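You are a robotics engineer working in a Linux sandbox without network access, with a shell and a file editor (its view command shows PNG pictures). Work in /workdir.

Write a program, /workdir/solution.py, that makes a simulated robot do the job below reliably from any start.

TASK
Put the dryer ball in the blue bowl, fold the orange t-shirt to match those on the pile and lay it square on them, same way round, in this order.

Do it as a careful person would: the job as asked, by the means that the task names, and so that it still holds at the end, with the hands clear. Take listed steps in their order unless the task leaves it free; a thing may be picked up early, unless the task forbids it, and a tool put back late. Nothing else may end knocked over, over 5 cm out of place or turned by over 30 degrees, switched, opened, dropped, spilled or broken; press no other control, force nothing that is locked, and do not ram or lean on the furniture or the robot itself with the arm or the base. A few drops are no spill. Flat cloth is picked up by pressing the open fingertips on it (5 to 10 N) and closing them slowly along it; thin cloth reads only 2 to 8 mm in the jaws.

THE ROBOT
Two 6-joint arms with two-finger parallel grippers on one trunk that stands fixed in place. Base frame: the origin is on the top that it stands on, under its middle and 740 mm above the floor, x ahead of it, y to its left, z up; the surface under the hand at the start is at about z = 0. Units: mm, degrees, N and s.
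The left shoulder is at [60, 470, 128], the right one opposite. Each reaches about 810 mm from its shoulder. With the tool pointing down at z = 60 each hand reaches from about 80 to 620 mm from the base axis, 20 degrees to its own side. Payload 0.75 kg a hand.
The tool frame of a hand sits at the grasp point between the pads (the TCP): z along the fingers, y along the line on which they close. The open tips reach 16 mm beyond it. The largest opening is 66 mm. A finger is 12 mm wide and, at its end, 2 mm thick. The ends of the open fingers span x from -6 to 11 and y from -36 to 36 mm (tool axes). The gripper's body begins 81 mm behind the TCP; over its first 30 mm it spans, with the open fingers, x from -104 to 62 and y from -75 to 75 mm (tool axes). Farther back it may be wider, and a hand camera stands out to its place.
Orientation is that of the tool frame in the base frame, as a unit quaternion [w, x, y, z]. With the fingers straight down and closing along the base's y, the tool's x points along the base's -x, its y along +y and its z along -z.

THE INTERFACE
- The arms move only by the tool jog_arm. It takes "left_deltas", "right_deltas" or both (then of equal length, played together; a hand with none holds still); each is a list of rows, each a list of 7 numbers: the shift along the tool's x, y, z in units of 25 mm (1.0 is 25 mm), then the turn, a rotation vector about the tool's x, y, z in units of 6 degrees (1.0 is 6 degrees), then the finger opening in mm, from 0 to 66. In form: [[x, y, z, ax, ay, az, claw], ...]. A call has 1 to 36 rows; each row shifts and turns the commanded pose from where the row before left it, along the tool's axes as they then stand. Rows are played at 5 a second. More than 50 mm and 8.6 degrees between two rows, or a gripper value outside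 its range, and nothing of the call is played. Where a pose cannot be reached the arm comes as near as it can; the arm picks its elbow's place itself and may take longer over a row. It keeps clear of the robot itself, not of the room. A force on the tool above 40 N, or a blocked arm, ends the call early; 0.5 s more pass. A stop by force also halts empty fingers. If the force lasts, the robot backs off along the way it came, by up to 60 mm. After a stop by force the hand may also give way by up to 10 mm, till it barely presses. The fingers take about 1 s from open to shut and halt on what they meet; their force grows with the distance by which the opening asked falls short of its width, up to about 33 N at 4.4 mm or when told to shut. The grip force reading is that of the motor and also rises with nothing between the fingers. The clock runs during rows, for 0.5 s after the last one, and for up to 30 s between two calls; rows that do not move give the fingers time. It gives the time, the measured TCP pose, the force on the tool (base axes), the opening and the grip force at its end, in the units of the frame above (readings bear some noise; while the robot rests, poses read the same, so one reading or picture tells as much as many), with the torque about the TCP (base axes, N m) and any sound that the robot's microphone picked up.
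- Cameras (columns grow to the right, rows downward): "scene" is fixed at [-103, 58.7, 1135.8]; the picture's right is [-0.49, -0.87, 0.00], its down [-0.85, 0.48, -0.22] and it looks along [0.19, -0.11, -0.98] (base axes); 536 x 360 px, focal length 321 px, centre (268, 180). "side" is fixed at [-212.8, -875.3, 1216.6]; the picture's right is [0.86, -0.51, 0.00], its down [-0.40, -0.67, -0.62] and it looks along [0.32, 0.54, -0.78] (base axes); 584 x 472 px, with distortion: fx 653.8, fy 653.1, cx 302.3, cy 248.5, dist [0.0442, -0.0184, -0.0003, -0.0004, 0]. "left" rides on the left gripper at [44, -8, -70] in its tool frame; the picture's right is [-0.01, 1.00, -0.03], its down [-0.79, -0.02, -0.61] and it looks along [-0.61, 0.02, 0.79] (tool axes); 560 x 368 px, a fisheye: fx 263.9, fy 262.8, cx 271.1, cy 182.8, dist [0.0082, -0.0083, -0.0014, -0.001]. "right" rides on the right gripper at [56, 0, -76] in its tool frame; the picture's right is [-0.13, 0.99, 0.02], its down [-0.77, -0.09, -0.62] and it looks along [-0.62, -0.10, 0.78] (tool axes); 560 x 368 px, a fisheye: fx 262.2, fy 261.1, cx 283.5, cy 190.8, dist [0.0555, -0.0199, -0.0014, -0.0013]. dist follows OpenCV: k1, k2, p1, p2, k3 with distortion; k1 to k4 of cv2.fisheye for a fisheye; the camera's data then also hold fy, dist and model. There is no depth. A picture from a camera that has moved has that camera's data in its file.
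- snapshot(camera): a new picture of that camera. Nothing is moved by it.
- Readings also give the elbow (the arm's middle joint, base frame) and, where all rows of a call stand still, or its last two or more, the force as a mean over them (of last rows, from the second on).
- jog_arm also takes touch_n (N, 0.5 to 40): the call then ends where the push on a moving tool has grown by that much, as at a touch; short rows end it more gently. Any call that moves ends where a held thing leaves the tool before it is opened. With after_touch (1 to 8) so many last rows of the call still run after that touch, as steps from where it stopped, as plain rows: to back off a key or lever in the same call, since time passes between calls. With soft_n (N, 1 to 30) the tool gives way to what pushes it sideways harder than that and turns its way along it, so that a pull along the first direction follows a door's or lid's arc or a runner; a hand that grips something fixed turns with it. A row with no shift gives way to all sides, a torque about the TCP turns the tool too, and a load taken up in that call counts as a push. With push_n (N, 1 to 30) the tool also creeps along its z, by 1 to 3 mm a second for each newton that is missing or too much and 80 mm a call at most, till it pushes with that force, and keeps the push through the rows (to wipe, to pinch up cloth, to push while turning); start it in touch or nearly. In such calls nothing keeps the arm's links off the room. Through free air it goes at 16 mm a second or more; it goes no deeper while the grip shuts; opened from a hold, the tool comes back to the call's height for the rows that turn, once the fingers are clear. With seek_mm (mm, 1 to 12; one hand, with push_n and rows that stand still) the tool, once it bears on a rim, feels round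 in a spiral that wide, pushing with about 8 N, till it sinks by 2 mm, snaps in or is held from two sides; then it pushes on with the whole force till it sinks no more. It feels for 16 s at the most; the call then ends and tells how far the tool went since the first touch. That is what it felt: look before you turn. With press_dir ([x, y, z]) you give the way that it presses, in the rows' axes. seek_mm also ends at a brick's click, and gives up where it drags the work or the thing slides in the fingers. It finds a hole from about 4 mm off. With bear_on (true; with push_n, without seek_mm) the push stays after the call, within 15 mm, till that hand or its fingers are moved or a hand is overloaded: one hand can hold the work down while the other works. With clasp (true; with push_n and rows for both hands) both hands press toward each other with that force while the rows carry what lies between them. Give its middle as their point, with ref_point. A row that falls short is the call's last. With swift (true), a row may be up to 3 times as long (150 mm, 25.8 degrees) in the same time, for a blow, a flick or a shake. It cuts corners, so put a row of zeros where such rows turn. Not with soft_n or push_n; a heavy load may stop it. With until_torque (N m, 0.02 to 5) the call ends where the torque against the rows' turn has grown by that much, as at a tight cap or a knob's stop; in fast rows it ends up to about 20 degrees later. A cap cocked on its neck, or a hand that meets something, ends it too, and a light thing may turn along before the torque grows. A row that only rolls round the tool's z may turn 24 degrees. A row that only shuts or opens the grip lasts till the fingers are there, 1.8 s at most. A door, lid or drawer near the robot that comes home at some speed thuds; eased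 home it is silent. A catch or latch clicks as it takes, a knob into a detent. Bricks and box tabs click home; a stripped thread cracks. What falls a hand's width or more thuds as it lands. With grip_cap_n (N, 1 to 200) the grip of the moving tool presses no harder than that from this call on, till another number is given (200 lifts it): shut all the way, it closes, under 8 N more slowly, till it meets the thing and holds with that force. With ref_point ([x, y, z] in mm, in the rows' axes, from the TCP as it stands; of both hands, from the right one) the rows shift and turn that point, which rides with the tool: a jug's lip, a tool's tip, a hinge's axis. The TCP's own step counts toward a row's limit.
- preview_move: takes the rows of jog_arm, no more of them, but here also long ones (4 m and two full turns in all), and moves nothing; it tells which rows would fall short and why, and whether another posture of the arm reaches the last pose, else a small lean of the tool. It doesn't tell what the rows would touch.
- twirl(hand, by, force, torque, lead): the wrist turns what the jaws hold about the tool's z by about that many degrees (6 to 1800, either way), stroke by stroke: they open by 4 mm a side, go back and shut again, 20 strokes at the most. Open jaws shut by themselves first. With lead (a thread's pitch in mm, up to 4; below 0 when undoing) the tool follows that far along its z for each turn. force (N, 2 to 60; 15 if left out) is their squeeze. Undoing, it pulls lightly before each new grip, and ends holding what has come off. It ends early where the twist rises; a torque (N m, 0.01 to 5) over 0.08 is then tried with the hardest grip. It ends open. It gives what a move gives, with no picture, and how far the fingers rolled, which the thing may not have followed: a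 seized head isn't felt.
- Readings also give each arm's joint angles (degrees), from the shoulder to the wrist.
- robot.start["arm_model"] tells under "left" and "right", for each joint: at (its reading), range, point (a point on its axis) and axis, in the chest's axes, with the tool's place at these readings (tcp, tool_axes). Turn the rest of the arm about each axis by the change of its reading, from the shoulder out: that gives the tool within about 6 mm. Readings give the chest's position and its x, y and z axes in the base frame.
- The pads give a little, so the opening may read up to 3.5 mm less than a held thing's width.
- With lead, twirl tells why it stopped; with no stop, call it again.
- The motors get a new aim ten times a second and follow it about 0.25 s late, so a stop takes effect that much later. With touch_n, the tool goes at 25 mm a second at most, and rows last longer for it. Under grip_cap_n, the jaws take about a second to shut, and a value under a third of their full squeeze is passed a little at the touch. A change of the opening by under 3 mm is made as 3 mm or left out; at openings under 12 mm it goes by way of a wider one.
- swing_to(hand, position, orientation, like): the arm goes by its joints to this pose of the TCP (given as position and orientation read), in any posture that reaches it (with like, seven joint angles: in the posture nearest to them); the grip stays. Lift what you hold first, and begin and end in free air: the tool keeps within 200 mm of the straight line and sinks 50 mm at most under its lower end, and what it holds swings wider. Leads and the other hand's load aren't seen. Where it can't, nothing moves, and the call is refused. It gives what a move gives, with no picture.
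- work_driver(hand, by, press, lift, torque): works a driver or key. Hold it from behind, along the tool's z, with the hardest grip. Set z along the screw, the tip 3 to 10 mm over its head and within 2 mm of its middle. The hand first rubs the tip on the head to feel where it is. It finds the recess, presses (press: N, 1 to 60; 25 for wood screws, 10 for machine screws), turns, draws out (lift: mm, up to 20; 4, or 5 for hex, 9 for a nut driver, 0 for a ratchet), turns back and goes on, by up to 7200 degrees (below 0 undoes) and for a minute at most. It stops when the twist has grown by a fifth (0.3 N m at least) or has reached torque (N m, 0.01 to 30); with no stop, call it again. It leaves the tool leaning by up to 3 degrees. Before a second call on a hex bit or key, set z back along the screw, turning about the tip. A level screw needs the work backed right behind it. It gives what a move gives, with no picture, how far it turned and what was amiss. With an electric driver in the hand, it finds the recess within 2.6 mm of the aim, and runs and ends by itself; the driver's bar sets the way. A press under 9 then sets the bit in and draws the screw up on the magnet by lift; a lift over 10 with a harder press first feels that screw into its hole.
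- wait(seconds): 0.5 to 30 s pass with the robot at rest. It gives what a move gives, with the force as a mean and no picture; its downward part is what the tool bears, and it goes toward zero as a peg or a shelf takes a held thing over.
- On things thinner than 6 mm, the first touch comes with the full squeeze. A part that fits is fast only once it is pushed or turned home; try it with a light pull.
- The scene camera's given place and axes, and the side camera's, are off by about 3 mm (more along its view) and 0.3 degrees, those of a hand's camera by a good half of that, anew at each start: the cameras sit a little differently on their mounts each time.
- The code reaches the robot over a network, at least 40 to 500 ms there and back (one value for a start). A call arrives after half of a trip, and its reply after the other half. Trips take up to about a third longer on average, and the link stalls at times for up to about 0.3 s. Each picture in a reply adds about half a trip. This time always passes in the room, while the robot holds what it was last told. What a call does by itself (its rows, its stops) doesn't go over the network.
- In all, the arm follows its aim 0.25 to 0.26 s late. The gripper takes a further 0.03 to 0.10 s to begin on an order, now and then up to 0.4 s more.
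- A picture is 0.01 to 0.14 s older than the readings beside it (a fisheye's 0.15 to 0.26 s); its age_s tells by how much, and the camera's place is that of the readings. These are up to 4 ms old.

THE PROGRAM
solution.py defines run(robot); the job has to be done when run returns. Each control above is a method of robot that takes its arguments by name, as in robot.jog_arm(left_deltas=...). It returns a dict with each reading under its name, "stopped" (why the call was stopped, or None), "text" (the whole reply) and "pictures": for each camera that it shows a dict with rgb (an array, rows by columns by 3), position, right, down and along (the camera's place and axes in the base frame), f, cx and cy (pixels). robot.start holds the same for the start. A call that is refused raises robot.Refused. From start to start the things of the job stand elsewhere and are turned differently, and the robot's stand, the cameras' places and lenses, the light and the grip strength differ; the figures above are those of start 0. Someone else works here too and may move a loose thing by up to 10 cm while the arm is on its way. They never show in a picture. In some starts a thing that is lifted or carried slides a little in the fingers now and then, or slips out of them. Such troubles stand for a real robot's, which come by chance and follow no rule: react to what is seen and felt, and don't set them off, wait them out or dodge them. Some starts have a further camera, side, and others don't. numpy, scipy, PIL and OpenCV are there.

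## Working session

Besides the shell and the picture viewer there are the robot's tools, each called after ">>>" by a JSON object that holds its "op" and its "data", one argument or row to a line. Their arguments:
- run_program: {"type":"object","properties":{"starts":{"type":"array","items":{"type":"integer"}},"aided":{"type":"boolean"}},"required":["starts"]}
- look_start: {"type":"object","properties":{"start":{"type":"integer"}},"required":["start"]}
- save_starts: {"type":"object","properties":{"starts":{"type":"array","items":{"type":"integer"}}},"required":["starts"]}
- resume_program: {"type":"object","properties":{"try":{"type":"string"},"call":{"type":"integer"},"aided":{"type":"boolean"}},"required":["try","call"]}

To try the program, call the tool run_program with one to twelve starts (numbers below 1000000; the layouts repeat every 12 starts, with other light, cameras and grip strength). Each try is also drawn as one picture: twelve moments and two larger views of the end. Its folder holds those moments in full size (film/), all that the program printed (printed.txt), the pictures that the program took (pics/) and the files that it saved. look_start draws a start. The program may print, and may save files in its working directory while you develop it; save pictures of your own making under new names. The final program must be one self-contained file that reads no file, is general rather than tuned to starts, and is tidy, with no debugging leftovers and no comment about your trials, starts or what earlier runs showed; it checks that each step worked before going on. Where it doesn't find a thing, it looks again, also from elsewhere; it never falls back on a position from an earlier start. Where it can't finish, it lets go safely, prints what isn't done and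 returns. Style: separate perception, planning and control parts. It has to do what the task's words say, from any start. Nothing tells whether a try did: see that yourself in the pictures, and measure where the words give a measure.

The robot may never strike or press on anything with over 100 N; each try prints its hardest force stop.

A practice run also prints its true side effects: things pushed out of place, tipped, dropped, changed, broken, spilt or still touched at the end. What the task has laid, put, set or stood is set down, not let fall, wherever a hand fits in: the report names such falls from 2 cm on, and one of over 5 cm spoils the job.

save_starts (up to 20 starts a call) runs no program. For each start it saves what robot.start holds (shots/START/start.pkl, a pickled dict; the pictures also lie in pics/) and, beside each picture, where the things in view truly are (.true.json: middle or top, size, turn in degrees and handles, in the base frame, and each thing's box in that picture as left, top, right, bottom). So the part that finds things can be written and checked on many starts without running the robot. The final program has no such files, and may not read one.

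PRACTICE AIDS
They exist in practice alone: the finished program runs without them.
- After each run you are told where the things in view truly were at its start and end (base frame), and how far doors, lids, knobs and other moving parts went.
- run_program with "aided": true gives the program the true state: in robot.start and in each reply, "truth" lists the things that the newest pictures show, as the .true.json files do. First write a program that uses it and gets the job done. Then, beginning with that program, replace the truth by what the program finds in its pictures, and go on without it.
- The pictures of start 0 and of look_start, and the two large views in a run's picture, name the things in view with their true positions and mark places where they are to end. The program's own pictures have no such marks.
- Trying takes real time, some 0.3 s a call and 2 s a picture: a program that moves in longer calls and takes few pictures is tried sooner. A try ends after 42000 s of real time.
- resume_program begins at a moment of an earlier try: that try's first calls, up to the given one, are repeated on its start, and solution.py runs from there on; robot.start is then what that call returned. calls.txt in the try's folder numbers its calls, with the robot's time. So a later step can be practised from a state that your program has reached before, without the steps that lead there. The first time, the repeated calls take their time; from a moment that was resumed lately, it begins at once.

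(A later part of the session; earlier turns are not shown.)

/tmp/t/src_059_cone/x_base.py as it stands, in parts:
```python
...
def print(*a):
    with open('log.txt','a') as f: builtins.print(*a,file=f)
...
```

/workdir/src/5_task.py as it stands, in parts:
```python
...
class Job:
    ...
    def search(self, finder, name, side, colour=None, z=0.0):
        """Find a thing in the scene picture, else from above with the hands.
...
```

```bash
cd /workdir; sed -n 1,166p src/5_task.py
```

```text
# ======================================================================================
# The job
# ======================================================================================

LOOKOUTS = [(290, 330), (120, 200), (300, 60), (300, -360), (120, -200), (300, -60)]
# Each further look at the same spot is taken a step aside, since a finger may hide part of the thing.
SIDESTEPS = [0, 0, 30, -30, 55, -55]
BALL_GRIP, FULL_GRIP = 14, 200
BESIDE_BOWL = np.array([85.0, -40.0])
# Measuring raises ValueError where the cloth lacks the edge that a step looks for.
TROUBLES = (Setback, ValueError)


class Job:
    """The steps of the job; each one looks first and checks its result."""

    def __init__(self, robot):
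        self.rig = Rig(robot)
        self.arms = self.rig.arms
        self.room = self.shirt = self.body = None
        self.pile_home = self.top_shirt = None
        self.handling = Handling({}, {})

    def attempt(self, name, step, tries):
        try:
            self.persist(step, tries)
        except TROUBLES as trouble:
            print(f"Not done: {name} ({trouble}).")
            return False
        return True

    def persist(self, step, tries):
        """Try a step till it works. After each setback the hands set down what they hold."""
        for remaining in reversed(range(tries)):
            try:
                return step()
            except TROUBLES:
                self.free_hands()
                if not remaining:
                    raise

    def free_hands(self):
        for _ in range(3):
            holds = {hand: arm.goal for hand, arm in self.arms.items() if arm.holds}
            with_ball = [hand for hand in holds if self.arms[hand].width > 35]
            with suppress(*TROUBLES):
                if with_ball:
                    self.move_ball_to(with_ball[0], self.room.free_spot(Shirt([self.rig.picture("scene")])))
                elif holds:
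                    self.lay(laying_back(self.handling, holds))
                return self.rig.park()
            self.rig.swing_aside()

    # ---- looking ---------------------------------------------------------------------

    def search(self, finder, name, side, colour=None, z=0.0):
        """Find a thing in the scene picture, else from above with the hands.

        They look where its colour was glimpsed at height z, or else all over the table, one side first.
        """
        self.rig.park()
        picture = scene = self.rig.picture("scene")
        found = finder(picture)
        for lookout, aside in zip(sorted(LOOKOUTS, key=lambda spot: -side * spot[1]), SIDESTEPS):
            if found is not None:
                break
            spot = colour and glimpse(picture, colour, z)
            spot = lookout if spot is None else spot
            hand = nearest_hand(spot)
            self.rig.travel({other: viewpoint(hand, spot, aside) if other == hand else parked(other)
                             for other in HANDS})
            picture = self.rig.picture(hand)
            if colour:
                align(picture, scene, colour, z)
            found = finder(picture)
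        self.rig.park()
        if found is None:
            raise Setback(f"{name} was not found")
        return found

    def locate_pile(self):
        return self.search(find_pile, "the pile", 1, teal, PILE_TOP)

    def locate_stacked_shirt(self):
        parcel = box_around(self.look_at_shirt(STACK_LEVEL).mask, self.room.pile.frame.angle)
        if min(parcel.length, parcel.width) < 140:
            raise Setback("the folded t-shirt was not seen whole")
        return parcel

    def locate_parcel(self):
        parcel = box_around(self.look_at_shirt(PARCEL_LEVEL).mask, self.body.frame.angle)
        if not (190 < parcel.length < 270 and 150 < parcel.width < 220):
            raise Setback("the folded t-shirt does not have the size of those on the pile")
        return parcel

    def locate_ball(self, expected=np.inf):
        return self.search(lambda picture: find_ball(picture, expected), "the dryer ball", 1)

    def look_at_shirt(self, z=CLOTH_LEVEL):
        """The shirt in the scene picture, filled in by the hand cameras where it is hidden."""
        self.rig.park()
        pictures = [self.rig.picture("scene")]
        shirt = Shirt(pictures, z)
        for lookout in LOOKOUTS:
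            partly_seen = shirt.area > 1500 and len(shirt.cut_off) >= 40
            if shirt.area > 8000 and (not partly_seen or len(pictures) > 2):
                self.shirt = shirt
                return shirt
            spot = np.median(shirt.cut_off, axis=0) if partly_seen else lookout
            hand = nearest_hand(spot)
            self.rig.travel({hand: viewpoint(hand, np.clip(spot, (170, -400), (330, 400)))})
            pictures.append(self.rig.picture(hand, shirt.outline, z, spread=5.0))
            align(pictures[-1], pictures[0], orange, z)
            self.rig.park()
            shirt = Shirt(pictures, z)
        raise Setback("the orange t-shirt was not found")

    def survey(self):
        pile = self.locate_pile()
        bowl = self.search(find_bowl, "the blue bowl", -1, deep_blue, BOWL_RIM)
        self.room = Room(self.search(find_front_edge, "the table's edge", -1), bowl, pile)

    def get_bearings(self):
        self.rig.swing_aside()
        self.survey()
        self.pile_home = self.room.pile.frame
        spot = self.room.free_spot(self.look_at_shirt(), self.locate_ball())
        for hand in HANDS:
            self.rig.feel_table(hand, spot, tool(reach_bearing(hand, spot)))
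            self.rig.park()

    # ---- the ball --------------------------------------------------------------------

    def ball_is_home(self):
        return self.search(ball_in_bowl, "the blue bowl", -1, deep_blue, BOWL_RIM)

    def put_ball_in_bowl(self):
        if self.ball_is_home():
            return
        self.survey()
        bowl, shirt = self.room.bowl, self.look_at_shirt()
        hand = nearest_hand(bowl.centre)
        correction = self.sight_bowl(hand, bowl)
        ball = self.locate_ball()
        nearest = nearest_hand(ball.centre)
        if hand != nearest and reach(hand, ball.centre) > 540:
            spot = self.room.free_spot(shirt)
            self.pick_ball(nearest, ball)
            self.move_ball_to(nearest, spot)
            ball = self.locate_ball(spot)
        self.pick_ball(hand, ball)
        self.carry_ball(hand, bowl.centre + BESIDE_BOWL)
        bowl = find_bowl(self.rig.picture("scene")) or bowl
        self.move_ball_to(hand, bowl.centre + correction)
        if not self.ball_is_home():
            raise Setback("the dryer ball did not end up in the bowl")

    def sight_bowl(self, hand, bowl):
        """How far to aim off the bowl in the scene picture: half way to where the hand sees it."""
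        yaw = reach_bearing(hand, bowl.centre)
        above = at_height(bowl.centre - 40 * heading(yaw), 85)
        self.rig.travel({hand: Waypoint(above, tool(yaw), WIDE_OPEN)})
        offset = (find_bowl(self.rig.picture(hand)) or bowl).centre - bowl.centre
        self.rig.park()
        return offset / 2 if np.linalg.norm(offset) < 35 else np.zeros(2)
```

```bash
cd /workdir; grep -n "^def \|^class " src/2_perception.py; sed -n '/^def find_ball/,/^def [a-z_]*(/p' src/2_perception.py | head -80
```

```text
21:def sampled(image, pixels):
26:def level_points(xs, ys, z):
31:def balanced(picture):
42:def from_above(picture, z):
48:def pale(colours, least):
52:def deep_blue(colours):
57:def teal(colours):
62:def orange(colours):
71:def largest(mask, within=True):
77:def border(mask, smoothing=1.5):
88:def outline_of(mask):
93:def area(mask):
97:def whole_patch(mask, seen, least_area):
104:def box_around(mask, toward):
117:def ball_rims(picture, image, centres, radius, step):
128:def contrast(first, second):
134:def roundness(picture, colours, centres, radius, band, step):
145:def fit_ball(picture, colours, rough):
155:def find_ball(picture, expected=np.inf):
177:def glimpse(picture, colour, z):
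184:def align(picture, scene, colour, z):
202:def find_bowl(picture):
212:def ball_in_bowl(picture):
221:def find_pile(picture):
236:def find_front_edge(picture):
255:class Shirt:
310:def find_collar(pictures, frame):
317:def has_moved(picture, colour, z, mask):
326:def shirt_edge_rays(picture):
337:def fit_body(outline, widths=(265, 345), length=200):
365:def realigned(body, shirt, side, margins):
372:def find_sleeves(outline):
393:def find_corner(shirt, hem, direction):
401:def lies_spread(shirt, body):
407:def flares(shirt, body, side):
415:def shows_front(shirt, parcel):
421:class Calibration:
def find_ball(picture, expected=np.inf):
    """The ball on the open table. Where it is expected, a fainter outline will do."""
    def least_score(spots):
        return np.where(np.linalg.norm(spots[..., :2] - expected, axis=-1) < 35, 0.22, 0.42)

    colours = cv2.GaussianBlur(balanced(picture), (0, 0), 1.0)
    centres = level_points(range(-160, 480, 5), range(-560, 560, 5), 26).reshape(-1, 3)
    centres = centres[(np.abs(centres[:, 1]) < 380) | (centres[:, 0] > 160)]
    centres = centres[np.linalg.norm(centres[:, :2], axis=1) > TRUNK_RADIUS + 20]
    plain = pale(colours, 0.7).astype(np.float32)
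    centres = centres[ball_rims(picture, plain, centres, 10, 45).mean(axis=1) > 0.8]
    if not len(centres):
        return None
    scores = np.max([roundness(picture, colours, centres, radius, 3.5, 15) for radius in (26, 31)], axis=0)
    centres, fits = centres[np.argsort(least_score(centres) - scores)], []
    while len(centres) and len(fits) < 7:
        fits.append(fit_ball(picture, colours, centres[0]))
        centres = centres[np.linalg.norm(centres - centres[0], axis=1) > 11]
    score, ball = max(fits, key=lambda fit: fit[0] - least_score(fit[1].centre))
    return ball if score > least_score(ball.centre) else None


def glimpse(picture, colour, z):
```

```bash
cd /workdir; cat src/4_control.py
```

```text
# ======================================================================================
# Control
# ======================================================================================

ROWS_PER_SECOND, ROWS_PER_CALL = 5, 36
SHIFT_UNIT, TURN_UNIT = 25.0, 6.0
LONGEST_SHIFT, LONGEST_TURN = 46.0, 8.3
JOINT_FRICTION = 11.0
# The angle by which an arm hangs below its command, about the shoulder.
SAG = 0.85
EASY_POSTURE = [0, 0, 0, 90, 0, 90, 0]


class Arm:
    """What is known of one arm: its last command, its readings and its calibration."""

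    def __init__(self, hand, reply):
        self.hand = hand
        self.calibration = Calibration(hand)
        self.read(reply)
        self.adopt_reading()
        self.opening = min(self.width, WIDE_OPEN)

    def read(self, reply):
        w, x, y, z = reply[self.hand + "_orientation"]
        turn = Rotation.from_quat([x, y, z, w])
        self.reading = np.array(reply[self.hand + "_position"]) + turn.apply(TCP_TO_TIP), turn
        self.force = np.array(reply[self.hand + "_ft_force"], float)
        self.width = float(reply[self.hand + "_grip_width"])

    def adopt_reading(self):
        self.command = self.reading

    @property
    def tip(self):
        return self.calibration.corrected(*self.reading)[0]

    @property
    def goal(self):
        return Waypoint(*self.calibration.corrected(*self.raised(*self.command, -SAG)), self.opening)

    @property
    def holds(self):
        return self.opening < 1 and self.width > 0.7

    @property
    def lag(self):
        """How far sideways the fingertips have come to rest from their goal."""
        return np.clip((self.tip - self.goal.tip)[:2], -6, 6)

    @property
    def stiffness(self):
        """Newtons for each mm by which the fingertips are commanded into the table."""
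        return float(np.clip(1.2 * (510 / reach(self.hand, self.tip)) ** 2.5, 0.5, 4.0))

    def raised(self, tip, turn, angle):
        shoulder, spin = SHOULDER[self.hand], swung(angle, reach_bearing(self.hand, tip))
        return shoulder + spin.apply(tip - shoulder), spin * turn

    def command_for(self, tip, turn):
        """The pose to command for a true one, leaned as the reach demands; None if out of reach."""
        outward = reach_bearing(self.hand, tip)
        for lean in sorted(range(-40, 100, 2), key=abs):
            command = self.raised(*self.calibration.corrected(tip, swung(lean, outward) * turn, -1), SAG)
            if Posture(self.hand, *command).feasible():
                return command
        return None

    def rows_needed(self, command, speed, swift):
        shift = np.linalg.norm(command[0] - self.command[0])
        turn = np.degrees((self.command[1].inv() * command[1]).magnitude())
        fewest = max(shift / LONGEST_SHIFT, turn / LONGEST_TURN) / (2 if swift else 1)
        return int(np.ceil(max(shift * ROWS_PER_SECOND / speed, fewest, 1)))

    def rows_to(self, command, opening, count):
        """Rows that lead evenly to a new command, which then counts as given."""
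        (tip, turn), first_opening = self.command, self.opening
        stride = (command[0] - tip) / count
        spin = (turn.inv() * command[1]).as_rotvec(degrees=True) / count
        step = Rotation.from_rotvec(spin, degrees=True)
        rows = []
        for width in np.linspace(first_opening, opening, count + 1)[1:]:
            shift = turn.inv().apply(stride) + TCP_TO_TIP - step.apply(TCP_TO_TIP)
            rows.append(np.r_[shift / SHIFT_UNIT, spin / TURN_UNIT, width].tolist())
            turn = turn * step
        self.command, self.opening = command, opening
        return rows


class Rig:
    """The robot's two arms and its cameras."""

    def __init__(self, robot):
        self.robot = robot
        self.arms = {hand: Arm(hand, robot.start) for hand in HANDS}

    def picture(self, camera, outline=None, z=CLOTH_LEVEL, spread=2.5):
        """A new picture. A hand camera first calibrates its arm on the shirt's outline, if given."""
        picture = Picture(self.robot.snapshot(camera=camera)["pictures"][camera])
        arm = self.arms.get(camera)
        if arm and outline:
            arm.calibration.observe_outline(*arm.reading, picture.position, shirt_edge_rays(picture),
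                                            outline, z, spread)
        if arm:
            picture.displace(*arm.calibration.error(*arm.reading))
        return picture

    def fits(self, hand, waypoint):
        """Whether a hand clears the trunk there, both truly and as the robot itself reckons."""
        tip, turn, opening, _ = waypoint
        poses = (tip, turn), self.arms[hand].calibration.corrected(tip, turn, -1)
        return all(clears_trunk(hand, *pose, opening) for pose in poses)

    def travel(self, goals, height=TRAVEL_HEIGHT):
        self.move({hand: route(hand, self.arms[hand].goal, goal, height)
                   for hand, goal in goals.items()})

    def park(self):
        goals = {hand: parked(hand) for hand, arm in self.arms.items()
                 if np.linalg.norm(arm.tip - parked(hand).tip) > 30}
        if goals:
            self.travel(goals)

    def swing_aside(self):
        """Park the empty, raised hands by their joints. Unlike rows, this bends a straightened arm."""
        for hand, arm in self.arms.items():
            if arm.holds or arm.tip[2] < TRAVEL_HEIGHT - 15:
                continue
            tip, turn = arm.command_for(*parked(hand)[:2])
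            position, orientation = tip - turn.apply(TCP_TO_TIP), np.roll(turn.as_quat(), 1)
            with suppress(self.robot.Refused):
                reply = self.robot.swing_to(hand=hand, position=position.tolist(),
                                            orientation=orientation.tolist(), like=EASY_POSTURE)
                arm.read(reply)
                arm.command = arm.reading if reply["stopped"] else (tip, turn)

    def move(self, paths, **options):
        """Lead the hands through their waypoints, in step with each other."""
        rows = {hand: [] for hand in paths}
        legs = {hand: self._legs(hand, path) for hand, path in paths.items()}
        for index in range(max(map(len, legs.values()))):
            leg = {hand: own[min(index, len(own) - 1)] for hand, own in legs.items()}
            count = max(self.arms[hand].rows_needed(command, speed, options.get("swift"))
                        for hand, (command, _, speed) in leg.items())
            for hand, (command, opening, _) in leg.items():
                rows[hand] += self.arms[hand].rows_to(command, opening, count)
        self._play(rows, options)

    def _legs(self, hand, path):
        arm = self.arms[hand]
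        last, legs = arm.goal, []
        for waypoint in path:
            last = Waypoint(*(old if new is None else new for old, new in zip(last, waypoint)))
            command = arm.command_for(last.tip, last.turn)
            if command is None:
                raise Setback(f"the {hand} hand cannot reach {np.round(last.tip)}")
            legs.append((command, last.opening, last.speed))
        return legs

    def _play(self, rows, options):
        for first in range(0, max(map(len, rows.values())), ROWS_PER_CALL):
            part = {hand + "_deltas": own[first:first + ROWS_PER_CALL] for hand, own in rows.items()}
            try:
                reply = self.robot.jog_arm(**part, **options)
            except self.robot.Refused as refusal:
                reply = dict(self.robot.wait(seconds=0.5), stopped=str(refusal))
            for arm in self.arms.values():
                arm.read(reply)
            if reply["stopped"] or "out of reach" in reply["text"]:
                for hand in rows:
                    self.arms[hand].adopt_reading()
                raise Setback(f"a move was cut short ({reply['stopped'] or 'out of reach'})")

    def press(self, spots, force):
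        """Lower the fingertips to spots on a surface, whose height is roughly known, till they bear."""
        paths = {}
        for hand, spot in spots.items():
            arm = self.arms[hand]
            aim = spot[:2] - arm.lag
            paths[hand] = [Waypoint(at_height(aim, arm.goal.tip[2] - 4), speed=60),
                           Waypoint(at_height(aim, spot[2] + 12), speed=120),
                           Waypoint(at_height(aim, spot[2] - force / arm.stiffness), speed=50)]
        for _ in range(12):
            self.move(paths)
            paths = {}
            for hand in spots:
                arm = self.arms[hand]
                lack = force - arm.force[2]
                if not -7 < lack < 2.5:
                    deeper = lack / arm.stiffness + 1.5 * (lack > 0)
                    paths[hand] = [Waypoint(arm.goal.tip - deeper * UP)]
            if not paths:
                return
        raise Setback("the fingertips did not come to rest on the surface")

    def feel_table(self, hand, spot, turn):
        """Touch the bare table gently, to learn its height for this arm."""
        arm = self.arms[hand]
        self.travel({hand: Waypoint(at_height(spot, 26), turn, 14.0)})
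        idle = arm.force[2]
        lowest = turn.apply(list(product((-6, 6), (-9, 9), [0])))[:, 2].min()
        for z in np.arange(14.0 - lowest, -40.0, -min(4.0, 8 / arm.stiffness)):
            self.move({hand: [Waypoint(at_height(spot, z), speed=50)]})
            if arm.force[2] > idle + 6:
                return arm.calibration.observe_height(*arm.reading, -lowest)
        raise Setback("the table was not felt")

    def pinch(self, grips, force):
        """Press the open fingertips on the cloth and close them slowly along it."""
        self.press({hand: grip[0].tip + UP for hand, grip in grips.items()}, force)
        pressed = {hand: self.arms[hand].goal.tip - grip[0].tip for hand, grip in grips.items()}
        # A ridge of cloth may pop out or a fingertip may snag; the fingers then go on from there.
        for _ in range(5):
            with suppress(Setback):
                return self.move({hand: [step._replace(tip=step.tip + pressed[hand], speed=42)
                                         for step in grip[1:] + 2 * grip[-1:]
                                         if step.opening <= max(self.arms[hand].width, 0)]
                                  for hand, grip in grips.items()})
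        raise Setback("the fingers could not be shut on the cloth")

    def stroke(self, strokes, force=7.5):
        """Press the shut fingertips on a surface and draw them along it."""
        height = max(start.tip[2] for start, _ in strokes.values()) + 62
        above = {hand: Waypoint(at_height(start.tip, height), start.turn, 0.0)
                 for hand, (start, _) in strokes.items()}
        if all(np.linalg.norm(goal.tip - self.arms[hand].tip) < 90 for hand, goal in above.items()):
            self.move({hand: [goal._replace(speed=120)] for hand, goal in above.items()})
        else:
            self.travel(above)
        self.press({hand: start.tip for hand, (start, _) in strokes.items()}, force)
        self.move({hand: [end._replace(tip=self.arms[hand].goal.tip + end.tip - start.tip)]
                   for hand, (start, end) in strokes.items()})
        self.move({hand: [Waypoint(at_height(self.arms[hand].tip, height), speed=120)] for hand in strokes})

    def let_go(self, hands):
        """Open the fingers just enough, so that they do not plough the cloth, and draw them off."""
        self.move({hand: [Waypoint(opening=24.0)] for hand in hands})
        paths = {}
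        for hand in hands:
            tip, turn, *_ = self.arms[hand].goal
            eased = tip + JOINT_FRICTION / self.arms[hand].stiffness * UP
            paths[hand] = [Waypoint(eased)] + [Waypoint(eased + rise * UP - 25 * turn.apply(UP), speed=100)
                                               for rise in (15, 35)]
        self.move(paths)
```

```bash
cd /workdir; sed -n 1,254p src/2_perception.py
```

```text
# ======================================================================================
# Perception
# ======================================================================================

CELL = 2.0
GRID_ORIGIN = np.array([-240.0, -620.0])
GRID = GRID_ORIGIN + CELL * np.moveaxis(np.indices((430, 620)), 0, -1)
# The shirts reach in here; wooden tops beside the table, which are warm in colour too, do not.
BETWEEN_ARMS = (np.abs(GRID[..., 1]) < 440) & (GRID[..., 0] > 0)
CLOTH_LEVEL, PARCEL_LEVEL, BOWL_RIM, PILE_TOP = 4.0, 14.0, 40.0, 60.0
STACK_LEVEL = PILE_TOP + PARCEL_LEVEL
# How far the pile's rounded edges reach beyond the flat top that is measured.
PILE_RIM = 8.0
# Two distances from the hem between which the shirt's sides are straight.
SIDE_STATIONS = (50, 220)

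Outline = namedtuple("Outline", "points normals")
Body = namedtuple("Body", "frame width match")


def sampled(image, pixels):
    pixels = pixels.astype(np.float32)
    return cv2.remap(image, pixels[..., 0], pixels[..., 1], cv2.INTER_LINEAR)


def level_points(xs, ys, z):
    x, y = np.meshgrid(xs, ys, indexing="ij")
    return np.dstack([x, y, np.full(x.shape, z)]).astype(float)


def balanced(picture):
    """The image relative to the table's colour: that of the pale, grey spots between the arms."""
    pixels = picture.project(level_points(range(-150, 440, 10), range(-520, 520, 10), 0))
    colours = sampled(picture.rgb, pixels)[picture.shows(pixels)]
    colours = colours[np.ptp(colours, axis=1) < 0.3 * colours.max(axis=1)]
    if len(colours) < 10:
        return picture.rgb / 190
    light = colours.sum(axis=1)
    return picture.rgb / np.median(colours[light > 0.7 * np.percentile(light, 97)], axis=0)


def from_above(picture, z):
    """The picture redrawn on the grid for things at height z, and the cells that it shows."""
    pixels = picture.project(np.dstack([GRID, np.full(GRID.shape[:2], z)]))
    return sampled(balanced(picture), pixels), picture.shows(pixels)


def pale(colours, least):
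    return (colours.min(axis=-1) > least) & (np.ptp(colours, axis=-1) < 0.22 * colours.max(axis=-1))


def deep_blue(colours):
    red, green, blue = np.moveaxis(colours, -1, 0)
    return (blue > 1.35 * red + 0.05) & (blue > 1.2 * green) & (blue > 0.35)


def teal(colours):
    red, green, blue = np.moveaxis(colours, -1, 0)
    return (green > 1.3 * red + 0.05) & (blue > 1.2 * red) & (blue < 1.3 * green)


def orange(colours):
    """Where the colours are at least half way from the table's to the shirt's."""
    red, green, blue = np.moveaxis(colours, -1, 0)
    warmth = (red - blue) / (red + 0.05)
    core = (warmth > 0.33) & (red > 1.1 * green) & (red > 0.6)
    level = np.median(warmth[core]) if core.sum() > 50 else 0.6
    return (warmth > 0.5 * level) & (red > green) & (red > 0.25)


def largest(mask, within=True):
    """The patch of a mask that has the most cells, counting only those within another mask."""
    labels, counted = ndimage.label(mask)[0], mask & within
    return labels == np.argmax(np.bincount(labels[counted])) if counted.any() else counted


def border(mask, smoothing=1.5):
    """The outer border of a mask's largest part as (row, column), with its outward normals."""
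    contours, _ = cv2.findContours(mask.astype(np.uint8), cv2.RETR_EXTERNAL, cv2.CHAIN_APPROX_NONE)
    cells = max(contours, key=cv2.contourArea)[:, 0, ::-1].astype(float)
    tangents = ndimage.gaussian_filter1d(cells, 2.5 * smoothing, axis=0, order=1, mode="wrap")
    normals = tangents[:, ::-1] * [1, -1]
    normals /= np.maximum(np.linalg.norm(normals, axis=1, keepdims=True), 1e-9)
    cells = ndimage.gaussian_filter1d(cells, smoothing, axis=0, mode="wrap")
    return Outline(cells + 0.5 * normals, normals)


def outline_of(mask):
    cells, normals = border(mask)
    return Outline(GRID_ORIGIN + CELL * cells, normals)


def area(mask):
    return mask.sum() * CELL**2


def whole_patch(mask, seen, least_area):
    """The largest patch of a mask with its holes filled, unless it is small or partly unseen."""
    patch = ndimage.binary_fill_holes(largest(ndimage.binary_opening(mask & seen, iterations=2)))
    cut_off = (ndimage.binary_dilation(patch, iterations=2) & ~seen).any()
    return None if cut_off or area(patch) < least_area else patch


def box_around(mask, toward):
    """The rectangle that a mask's straight edges follow, its length roughly toward a bearing."""
    points, normals = outline_of(mask)
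    facing = np.degrees(np.arctan2(normals[:, 1], normals[:, 0]))
    angle = cv2.minAreaRect(points.astype(np.float32))[2]
    for _ in range(3):
        misses = wrapped(facing - angle, 90)
        angle += np.average(misses, weights=np.exp(-(misses / 14) ** 2))
    frame = Frame((0, 0), toward + wrapped(angle - toward, 90))
    low, high = np.percentile(frame.to_local(points), [2, 98], axis=0)
    return Box(Frame(frame.to_world((low + high) / 2), frame.angle), *(high - low))


def ball_rims(picture, image, centres, radius, step):
    """The image's values, every step degrees, round the outlines of balls at these centres."""
    sight = centres - picture.position
    first = np.cross(sight, [0.0, 1.0, 0.0])
    first, second = (v / np.linalg.norm(v, axis=1, keepdims=True)
                     for v in (first, np.cross(sight, first)))
    cos, sin = heading(np.arange(0, 360, step))[..., None]
    spokes = cos * first[:, None] + sin * second[:, None]
    return sampled(image, picture.project(centres[:, None] + radius * spokes))


def contrast(first, second):
    """The squared difference between colours, in which tint counts for more than brightness."""
    step = first - second
    return np.sum(step**2, axis=-1) + 12 * (step[..., 0] - step[..., 2]) ** 2


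def roundness(picture, colours, centres, radius, band, step):
    """The share of each ball's outline that shows as an edge between pale colours."""
    inner, rim, outer, beyond = (ball_rims(picture, colours, centres, radius + offset, step)
                                 for offset in (-band, 0, band, 13))
    across = contrast(inner, outer)
    along = contrast(np.roll(rim, 1, axis=1), np.roll(rim, -1, axis=1))
    along *= (2.5 * band / (radius * np.radians(step))) ** 2
    edges = (across - along) / (across + along + 0.025**2)
    return np.mean(edges * (pale(inner, 0.45) & pale(outer, 0.35) & pale(beyond, 0.4)), axis=1)


def fit_ball(picture, colours, rough):
    band = max(2.0, 1.3 * np.linalg.norm(rough - picture.position) / picture.focal[0])
    near, fits = np.arange(-8, 8.1, 1.0), []
    for radius in np.arange(23.0, 33.0):
        centres = level_points(rough[0] + near, rough[1] + near, radius).reshape(-1, 3)
        scores = roundness(picture, colours, centres, radius, band, 7.5)
        fits.append((scores.max(), Round(centres[np.argmax(scores), :2], radius)))
    return max(fits, key=lambda fit: fit[0])


def find_ball(picture, expected=np.inf):
    """The ball on the open table. Where it is expected, a fainter outline will do."""
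    def least_score(spots):
        return np.where(np.linalg.norm(spots[..., :2] - expected, axis=-1) < 35, 0.22, 0.42)

    colours = cv2.GaussianBlur(balanced(picture), (0, 0), 1.0)
    centres = level_points(range(-160, 480, 5), range(-560, 560, 5), 26).reshape(-1, 3)
    centres = centres[(np.abs(centres[:, 1]) < 380) | (centres[:, 0] > 160)]
    centres = centres[np.linalg.norm(centres[:, :2], axis=1) > TRUNK_RADIUS + 20]
    plain = pale(colours, 0.7).astype(np.float32)
    centres = centres[ball_rims(picture, plain, centres, 10, 45).mean(axis=1) > 0.8]
    if not len(centres):
        return None
    scores = np.max([roundness(picture, colours, centres, radius, 3.5, 15) for radius in (26, 31)], axis=0)
    centres, fits = centres[np.argsort(least_score(centres) - scores)], []
    while len(centres) and len(fits) < 7:
        fits.append(fit_ball(picture, colours, centres[0]))
        centres = centres[np.linalg.norm(centres - centres[0], axis=1) > 11]
    score, ball = max(fits, key=lambda fit: fit[0] - least_score(fit[1].centre))
    return ball if score > least_score(ball.centre) else None


def glimpse(picture, colour, z):
    """The middle of the largest patch of a colour, even if the picture shows only part of it."""
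    colours, seen = from_above(picture, z)
    patch = largest(ndimage.binary_opening(colour(colours) & seen, iterations=2))
    return GRID[patch].mean(axis=0) if area(patch) > 1500 else None


def align(picture, scene, colour, z):
    """Shift a hand's picture so that a thing's top lies where the scene picture shows part of it."""
    def top_in(view):
        colours, seen = from_above(view, z)
        light = colours.max(axis=2)
        patch = largest(ndimage.binary_opening(colour(colours) & seen), BETWEEN_ARMS)
        lit = 0.75 * np.percentile(light[patch], 70) if patch.any() else 0
        return patch & (light > lit), patch | (seen & (light > 0.5))

    (known, shown), (own, _) = top_in(scene), top_in(picture)
    if min(area(known), area(own)) > 4000:
        weights = np.float32(2 * known - (shown & ndimage.binary_dilation(known, iterations=10)))
        steps = CELL * np.arange(15, -16, -1)
        shifts = level_points(steps, steps, 0).reshape(-1, 3)
        scores = cv2.matchTemplate(np.float32(np.pad(own, 15)), weights, cv2.TM_CCORR).ravel()
        picture.displace(np.zeros(3), shifts[np.argmax(scores - 3 * np.linalg.norm(shifts, axis=1))])


def find_bowl(picture):
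    colours, seen = from_above(picture, BOWL_RIM)
    patch = whole_patch(deep_blue(colours), seen, 4000)
    if patch is None:
        return None
    centre, radius = cv2.minEnclosingCircle(outline_of(patch).points.astype(np.float32))
    hull = cv2.contourArea(cv2.convexHull(GRID[patch].astype(np.float32)))
    return Round(np.array(centre), radius) if hull > 0.75 * np.pi * radius**2 else None


def ball_in_bowl(picture):
    """Whether the bowl holds the ball; None if the picture does not show the bowl."""
    bowl = find_bowl(picture)
    if bowl is None:
        return None
    inside = pale(from_above(picture, BOWL_RIM)[0], 0.7) & (bowl.distance(GRID) < -6)
    return area(ndimage.binary_opening(inside, iterations=3)) > 800


def find_pile(picture):
    """The pile's top shirt, with its frame pointing from the collar to the fold."""
    colours, seen = from_above(picture, PILE_TOP)
    stack = whole_patch(teal(colours), seen, 30000)
    if stack is None:
        return None
    light = colours[..., 1]
    top = whole_patch(stack & (light > 0.75 * np.median(light[stack])), seen, 28000)
    if top is None or area(top & pale(colours, 0.7)) < 500:
        return None
    toward_print = GRID[top & pale(colours, 0.7)].mean(axis=0) - GRID[top].mean(axis=0)
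    pile = box_around(top, bearing(toward_print))
    return pile if area(top) > 0.87 * pile.length * pile.width else None


def find_front_edge(picture):
    """A frame on the table's front edge, pointing outward."""
    colours = balanced(picture)
    distances, angles = np.arange(380, 600, 2), np.arange(-10, 10.1, 0.5)
    votes = np.zeros((len(angles), len(distances)))
    for row, angle in zip(votes, angles):
        points = level_points(distances, range(-500, 500, 8), 0)
        points[..., :2] = Frame((0, 0), angle).to_world(points[..., :2])
        pixels = picture.project(points)
        strip, seen = sampled(colours, pixels), picture.shows(pixels)
        step = np.abs(strip[6:] - strip[:-6]).max(axis=2)
        valid = seen[6:] & seen[:-6] & pale(strip[:-6], 0.7)
        row[3:-3] = (np.tanh(step / 0.1) * valid).sum(axis=1) / (valid.sum(axis=1) + 30)
    votes = ndimage.gaussian_filter(votes, 1.0)
    angle, distance = np.unravel_index(np.argmax(votes), votes.shape)
    edge = Frame(distances[distance] * heading(angles[angle]), angles[angle])
    return edge if votes.max() > 0.35 else None
```

```bash
cd /workdir; sed -n 315,336p src/2_perception.py; sed -n 421,475p src/2_perception.py; ls runs/062_start420/pics | head -60; cut -c1-200 runs/062_start420/log.txt | head -80
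```

```text
def has_moved(picture, colour, z, mask):
    """Whether a thing's colour shows well outside the cells that it covered, and their bays."""
    colours, seen = from_above(picture, z)
    around = CELL * ndimage.distance_transform_edt(~mask) < 110
    outside = CELL * ndimage.distance_transform_edt(around) < 110 - 12
    patch = largest(ndimage.binary_opening(colour(colours * around[..., None]) & seen))
    return area(patch & outside) > 1000


def shirt_edge_rays(picture):
    """Rays of a hand camera to where the shirt borders on the bare table."""
    colours = cv2.GaussianBlur(balanced(picture), (0, 0), 1.0)
    cloth = ndimage.binary_opening(orange(colours), iterations=2)
    table = pale(colours, 0.55) & ~cloth
    edge = cloth & ~ndimage.binary_erosion(cloth, border_value=1)
    edge &= ndimage.binary_dilation(ndimage.binary_erosion(table, iterations=2), iterations=5)
    pixels = np.argwhere(edge)[::3, ::-1]
    return picture.rays(pixels) if len(pixels) else np.zeros((0, 3))


class Calibration:
    """Running estimate of how an arm's true place differs from its readings."""

    def __init__(self, hand):
        self.hand = hand
        self.offsets = np.zeros(9)
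        spread = np.r_[np.radians([0.6, 0.5, 0.7, 2.0, 2.0, 2.0]), 7.0, 7.0, 7.0]
        self.information = np.diag(spread**-2.0)

    def error(self, tip, turn):
        """The turn about the origin and the shift that lead from a reading to the true pose."""
        return (Posture(self.hand, tip, turn).twists() @ self.offsets).reshape(2, 3)

    def corrected(self, tip, turn, sign=1):
        """The true pose for a pose as read; with sign -1, the reading for a true pose."""
        spin, shift = sign * self.error(tip, turn)
        return tip + shift + np.cross(spin, tip), Rotation.from_rotvec(spin) * turn

    def observe_height(self, tip, turn, z, spread=1.5):
        """Take in that the fingertips, read at this pose, are truly at height z."""
        slope = np.r_[np.cross(tip, UP), UP] @ Posture(self.hand, tip, turn).twists()
        self.information += np.outer(slope, slope) / spread**2
        miss = z - tip[2] - slope @ self.offsets
        self.offsets += np.linalg.solve(self.information, slope * miss / spread**2)

    def observe_outline(self, tip, turn, eye, rays, outline, z=CLOTH_LEVEL, spread=2.5):
        """Take in that rays of the hand camera, as read, truly end on a known outline."""
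        twists = Posture(self.hand, tip, turn).twists()
        tree = cKDTree(outline.points)
        rays = rays[rays[:, 2] < -0.45]
        if len(rays) < 10:
            return
        offsets = self.offsets
        for tolerance in (25, 18, 12, 8, 6, 5, 5):
            spin, shift = np.split(twists @ offsets, 2)
            origin, turned = eye + shift + np.cross(spin, eye), Rotation.from_rotvec(spin).apply(rays)
            ranges = (z - origin[2]) / turned[:, 2]
            points = origin + turned * ranges[:, None]
            gaps, nearest = tree.query(points[:, :2])
            normals = outline.normals[nearest]
            misses = np.sum((points[:, :2] - outline.points[nearest]) * normals, axis=1)
            slant = -np.sum(normals * turned[:, :2], axis=1) / turned[:, 2]
            pull = np.column_stack([normals, slant])
            slopes = np.hstack([np.cross(points, pull), pull]) @ twists
            # Points within a few cm of each other share their error, so they count as one.
            crowd = cKDTree(points).query_ball_point(points, 25.0, return_length=True)
            weights = 1 / (crowd * spread**2 * (1 + 4 * slant**2) * (1 + (gaps / tolerance) ** 2) ** 2)
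            gained = slopes.T @ (weights[:, None] * slopes)
            offsets = offsets - np.linalg.solve(
                self.information + gained,
                slopes.T @ (weights * misses) + self.information @ (offsets - self.offsets))
        if np.median(gaps) < 5:
            self.offsets, self.information = offsets, self.information + gained


000_left.json
000_left.png
000_right.json
000_right.png
000_scene.json
000_scene.png
000_side.json
000_side.png
003_scene.json
003_scene.png
004_scene.json
004_scene.png
005_scene.json
005_scene.png
006_scene.json
006_scene.png
007_scene.json
007_scene.png
029_scene.json
029_scene.png
030_scene.json
030_scene.png
031_scene.json
031_scene.png
032_scene.json
032_scene.png
033_scene.json
033_scene.png
035_right.json
035_right.png
037_scene.json
037_scene.png
039_left.json
039_left.png
042_scene.json
042_scene.png
043_scene.json
043_scene.png
044_scene.json
044_scene.png
045_scene.json
045_scene.png
046_scene.json
046_scene.png
048_right.json
048_right.png
050_scene.json
050_scene.png
052_left.json
052_left.png
055_scene.json
055_scene.png
056_scene.json
056_scene.png
057_scene.json
057_scene.png
058_scene.json
058_scene.png
059_scene.json
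059_scene.png
[1 1s/1] get_bearings/swing_aside l[340 499 198] e[-58 29 -53] F[7 0 2] w66.0 L0 | r[ 305 -338 261] e[-2 -1 4] F[2 0 2] w66.0 L1
[2 3s/2] get_bearings/swing_aside l[340 499 197] e[ 0 -1 -1] F[6 1 3] w66.0 L0 | r[ 339 -499 198] e[ 32 -162 -59] F[ 7 -2 4] w66.0 L0
found the pile Box(frame=F([337.8 381.9],1.9), length=np.float64(215.88760903710562), width=np.float64(176.70345362045907))
found the blue bowl Round(centre=array([ 274.2, -491.3]), radius=59.806854248046875)
found the table's edge F([483.5 -21.1],-2.5)
found the dryer ball Round(centre=array([105., 261.]), radius=np.float64(28.0))
[8 9s/14] get_bearings/feel_table l[126 -1 31] e[ 0 -1 5] F[0 0 4] w14.2 L0
[9 10s/15] get_bearings/feel_table l[126 -1 19] e[ 0 -1 5] F[ 0 -1 3] w14.2 L0
[10 11s/16] get_bearings/feel_table l[126 0 14] e[0 0 4] F[-1 0 3] w14.2 L0
[11 12s/17] get_bearings/feel_table l[126 -1 10] e[ 0 -1 4] F[0 0 3] w14.2 L0
[12 13s/17] get_bearings/feel_table l[126 0 7] e[0 0 5] F[1 0 3] w14.2 L0
[13 13s/18] get_bearings/feel_table l[126 -1 3] e[ 0 -1 5] F[ 0 -2 3] w14.2 L0
[14 14s/19] get_bearings/feel_table l[126 -1 -2] e[ 0 -1 4] F[ 0 -2 3] w14.2 L0
[15 15s/20] get_bearings/feel_table l[126 -1 -2] e[ 0 -1 8] F[ 0 -3 12] w14.1 L0
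[16 19s/25] get_bearings/park l[337 497 197] e[-3 -3 -1] F[-4 0 -3] w14.2 L0
[17 23s/28] get_bearings/feel_table r[125 0 31] e[-1 0 5] F[1 2 4] w14.0 L0
[18 24s/30] get_bearings/feel_table r[125 0 19] e[-1 0 5] F[1 2 3] w14.0 L0
[19 25s/30] get_bearings/feel_table r[125 0 14] e[-1 0 4] F[-1 2 3] w14.0 L0
[20 26s/31] get_bearings/feel_table r[125 0 10] e[-1 0 4] F[2 2 4] w14.0 L0
[21 26s/32] get_bearings/feel_table r[125 0 7] e[-1 0 5] F[-1 1 4] w14.0 L0
[22 27s/33] get_bearings/feel_table r[125 1 3] e[-1 1 5] F[0 1 6] w14.0 L0
[23 28s/33] get_bearings/feel_table r[125 1 3] e[-1 1 9] F[-1 0 16] w13.9 L0
[24 32s/38] get_bearings/park r[ 337 -500 197] e[-3 0 -1] F[-6 1 -4] w14.0 L0
found the blue bowl False
found the pile Box(frame=F([337.8 381.9],1.9), length=np.float64(215.96385260687214), width=np.float64(176.70294302851426))
found the blue bowl Round(centre=array([ 274.2, -491.3]), radius=59.80121994018555)
found the table's edge F([483.5 -21.1],-2.5)
[30 35s/45] put_ball_in_bowl/sight_bowl r[ 235 -487 88] e[1 0 3] F[1 0 4] w66.0 L1
[32 37s/50] sight_bowl/park r[ 337 -499 198] e[-3 1 0] F[-6 1 -4] w66.0 L0
NOTE bowl [-2.5  1.5]
found the dryer ball Round(centre=array([105., 261.]), radius=np.float64(28.0))
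   ball yaw 0.0
[34 42s/57] put_ball_in_bowl/pick_ball l[107 260 75] e[ 2 -1 3] F[0 0 4] w66.0 L1
SETBACK the dryer ball is no longer where it was ['attempt', 'persist', 'put_ball_in_bowl', 'pick_ball']
[36 46s/64] free_hands/park l[336 499 198] e[-4 -1 0] F[-6 0 -4] w66.0 L0
NOTE free_hands rn step()   File "solution.py", line 1590, in put_ball_in_bowl     self.pick_ball(nearest, ball)     ~~~~~~~~~~~~~~^^^^^^^^^^^^^^^   File "solution.py", line 1616, in pick_ball     rai
found the blue bowl False
found the pile Box(frame=F([337.7 381.9],1.9), length=np.float64(215.6992061443261), width=np.float64(176.69955375252488))
found the blue bowl Round(centre=array([ 274.2, -491.3]), radius=59.80160140991211)
found the table's edge F([483.5 -21.1],-2.5)
[42 49s/70] put_ball_in_bowl/sight_bowl r[ 231 -489 88] e[-4 -1 3] F[1 0 4] w66.0 L1
[44 51s/73] sight_bowl/park r[ 335 -499 197] e[-5 1 -1] F[-6 1 -5] w66.0 L0
NOTE bowl [-2.7  1.8]
found the dryer ball Round(centre=array([105., 261.]), radius=np.float64(28.0))
   ball yaw 0.0
[46 56s/80] put_ball_in_bowl/pick_ball l[106 261 77] e[1 0 5] F[-1 0 3] w66.0 L1
SETBACK the dryer ball is no longer where it was ['attempt', 'persist', 'put_ball_in_bowl', 'pick_ball']
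[48 60s/85] free_hands/park l[336 500 200] e[-4 0 2] F[-5 0 -4] w66.0 L0
NOTE free_hands rn step()   File "solution.py", line 1590, in put_ball_in_bowl     self.pick_ball(nearest, ball)     ~~~~~~~~~~~~~~^^^^^^^^^^^^^^^   File "solution.py", line 1616, in pick_ball     rai
found the blue bowl False
found the pile Box(frame=F([337.8 381.9],1.9), length=np.float64(215.75646434002184), width=np.float64(176.68216152223886))
found the blue bowl Round(centre=array([ 274.2, -491.3]), radius=59.80121994018555)
found the table's edge F([483.5 -21.1],-2.5)
[54 63s/90] put_ball_in_bowl/sight_bowl r[ 233 -486 89] e[-1 1 4] F[ 1 -2 4] w66.0 L1
[56 64s/93] sight_bowl/park r[ 336 -499 197] e[-4 1 -1] F[-6 1 -5] w66.0 L0
NOTE bowl [-2.6  1.6]
found the dryer ball Round(centre=array([105., 261.]), radius=np.float64(28.0))
   ball yaw 0.0
[58 69s/98] put_ball_in_bowl/pick_ball l[105 261 76] e[0 0 4] F[1 0 3] w66.0 L0
SETBACK the dryer ball is no longer where it was ['attempt', 'persist', 'put_ball_in_bowl', 'pick_ball']
[60 74s/103] free_hands/park l[335 498 197] e[-5 -2 -1] F[-6 -1 -4] w66.0 L0
NOTE free_hands rn step()   File "solution.py", line 1590, in put_ball_in_bowl     self.pick_ball(nearest, ball)     ~~~~~~~~~~~~~~^^^^^^^^^^^^^^^   File "solution.py", line 1616, in pick_ball     rai
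found the blue bowl False
found the pile Box(frame=F([337.8 381.8],1.8), length=np.float64(215.74222662223124), width=np.float64(176.74125791133457))
found the blue bowl Round(centre=array([ 274.2, -491.3]), radius=59.801483154296875)
found the table's edge F([483.5 -21.1],-2.5)
[66 76s/108] put_ball_in_bowl/sight_bowl r[ 234 -489 88] e[ 0 -1 3] F[1 1 4] w66.0 L1
[68 78s/110] sight_bowl/park r[ 334 -500 197] e[-6 0 -1] F[-6 1 -4] w66.0 L0
NOTE bowl [-2.2  1.4]
found the dryer ball Round(centre=array([105., 261.]), radius=np.float64(28.0))
   ball yaw 0.0
[70 83s/116] put_ball_in_bowl/pick_ball l[105 260 76] e[ 0 -1 4] F[1 0 3] w66.0 L1
SETBACK the dryer ball is no longer where it was ['attempt', 'persist', 'put_ball_in_bowl', 'pick_ball']
[72 87s/120] free_hands/park l[337 500 198] e[-3 0 0] F[-6 0 -4] w66.0 L0
NOTE free_hands rn step()   File "solution.py", line 1590, in put_ball_in_bowl     self.pick_ball(nearest, ball)     ~~~~~~~~~~~~~~^^^^^^^^^^^^^^^   File "solution.py", line 1616, in pick_ball     rai
found the blue bowl False
found the pile Box(frame=F([337.8 381.9],1.8), length=np.float64(215.9021015888751), width=np.float64(176.7267164369731))
found the blue bowl Round(centre=array([ 274.2, -491.3]), radius=59.80119705200195)
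found the table's edge F([483.5 -21.1],-2.5)
[78 90s/125] put_ball_in_bowl/sight_bowl r[ 233 -489 90] e[-1 -2 5] F[ 1 -1 4] w66.0 L1
```

```bash
cd /workdir; cat > /tmp/t/expo.py <<'E'
import glob,cv2,numpy as np,re,os
rows=[]
seen=set()
for f in sorted(glob.glob('runs/*/pics/000_*.png')+glob.glob('shots/*/pics/000_*.png')):
    m=re.search(r'(?:start|shots/)(\d+)/pics/000_(\w+)\.png',f)
    if not m: continue
    k=(int(m[1]),m[2])
    if k in seen: continue
    seen.add(k)
    im=cv2.imread(f)
    rows.append((k,(im.min(axis=2)>=252).mean(),(im.max(axis=2)>=254).mean(),np.percentile(im.mean(axis=2),80)))
for cam in ('scene','left','right','side'):
    r=[x for x in rows if x[0][1]==cam]
    r.sort(key=lambda x:-x[2])
    print(cam,len(r),[(x[0][0],round(x[1],2),round(x[2],2),int(x[3])) for x in r[:10]])
    print('   p80 percentiles',np.percentile([x[3] for x in r],[0,5,25,50,75,95,100]))
E
python /tmp/t/expo.py | sed 's/np.float64//g'
rm -f v/a.png; python - <<'E'
import cv2,numpy as np
d='/workdir/runs/062_start420/pics/'
a=[cv2.resize(cv2.imread(d+n),(560,368)) for n in ('000_left.png','039_left.png','037_scene.png','035_right.png')]
cv2.imwrite('/workdir/v/a.png',np.vstack([np.hstack(a[:2]),np.hstack(a[2:])]))
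E
```

```text
scene 302 [(78, (0.39), (0.46), 255), (359, (0.27), (0.45), 254), (215, (0.31), (0.41), 254), (65, (0.34), (0.4), 255), (6, (0.31), (0.38), 254), (71, (0.31), (0.37), 254), (369, (0.31), (0.34), 254), (311, (0.29), (0.31), 254), (424, (0.07), (0.29), 244), (66, (0.04), (0.28), 244)]
   p80 percentiles [148.66666667 168.7        188.25       203.16666667 221.58333333
 244.66666667 255.        ]
left 302 [(420, (0.5), (0.57), 255), (252, (0.38), (0.46), 254), (358, (0.3), (0.44), 254), (47, (0.15), (0.38), 252), (350, (0.25), (0.34), 254), (326, (0.28), (0.33), 254), (290, (0.17), (0.32), 252), (96, (0.01), (0.32), 235), (424, (0.25), (0.29), 254), (18, (0.24), (0.29), 254)]
   p80 percentiles [134.         165.66666667 185.08333333 198.33333333 217.33333333
 247.31666667 255.        ]
right 302 [(250, (0.04), (0.39), 250), (376, (0.26), (0.37), 254), (272, (0.02), (0.36), 247), (359, (0.2), (0.36), 253), (251, (0.31), (0.36), 254), (290, (0.3), (0.35), 254), (421, (0.03), (0.35), 237), (343, (0.1), (0.34), 251), (403, (0.11), (0.34), 251), (291, (0.21), (0.32), 253)]
   p80 percentiles [145.66666667 171.06666667 190.66666667 208.16666667 227.33333333
 249.61666667 254.66666667]
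side 302 [(221, (0.21), (0.27), 253), (301, (0.18), (0.26), 252), (77, (0.16), (0.25), 251), (39, (0.2), (0.25), 252), (328, (0.17), (0.22), 252), (205, (0.0), (0.22), 233), (429, (0.02), (0.22), 240), (368, (0.07), (0.21), 241), (317, (0.09), (0.21), 241), (281, (0.09), (0.21), 243)]
   p80 percentiles [145.33333333 165.68333333 185.75       201.66666667 218.08333333
 240.63333333 253.        ]
```

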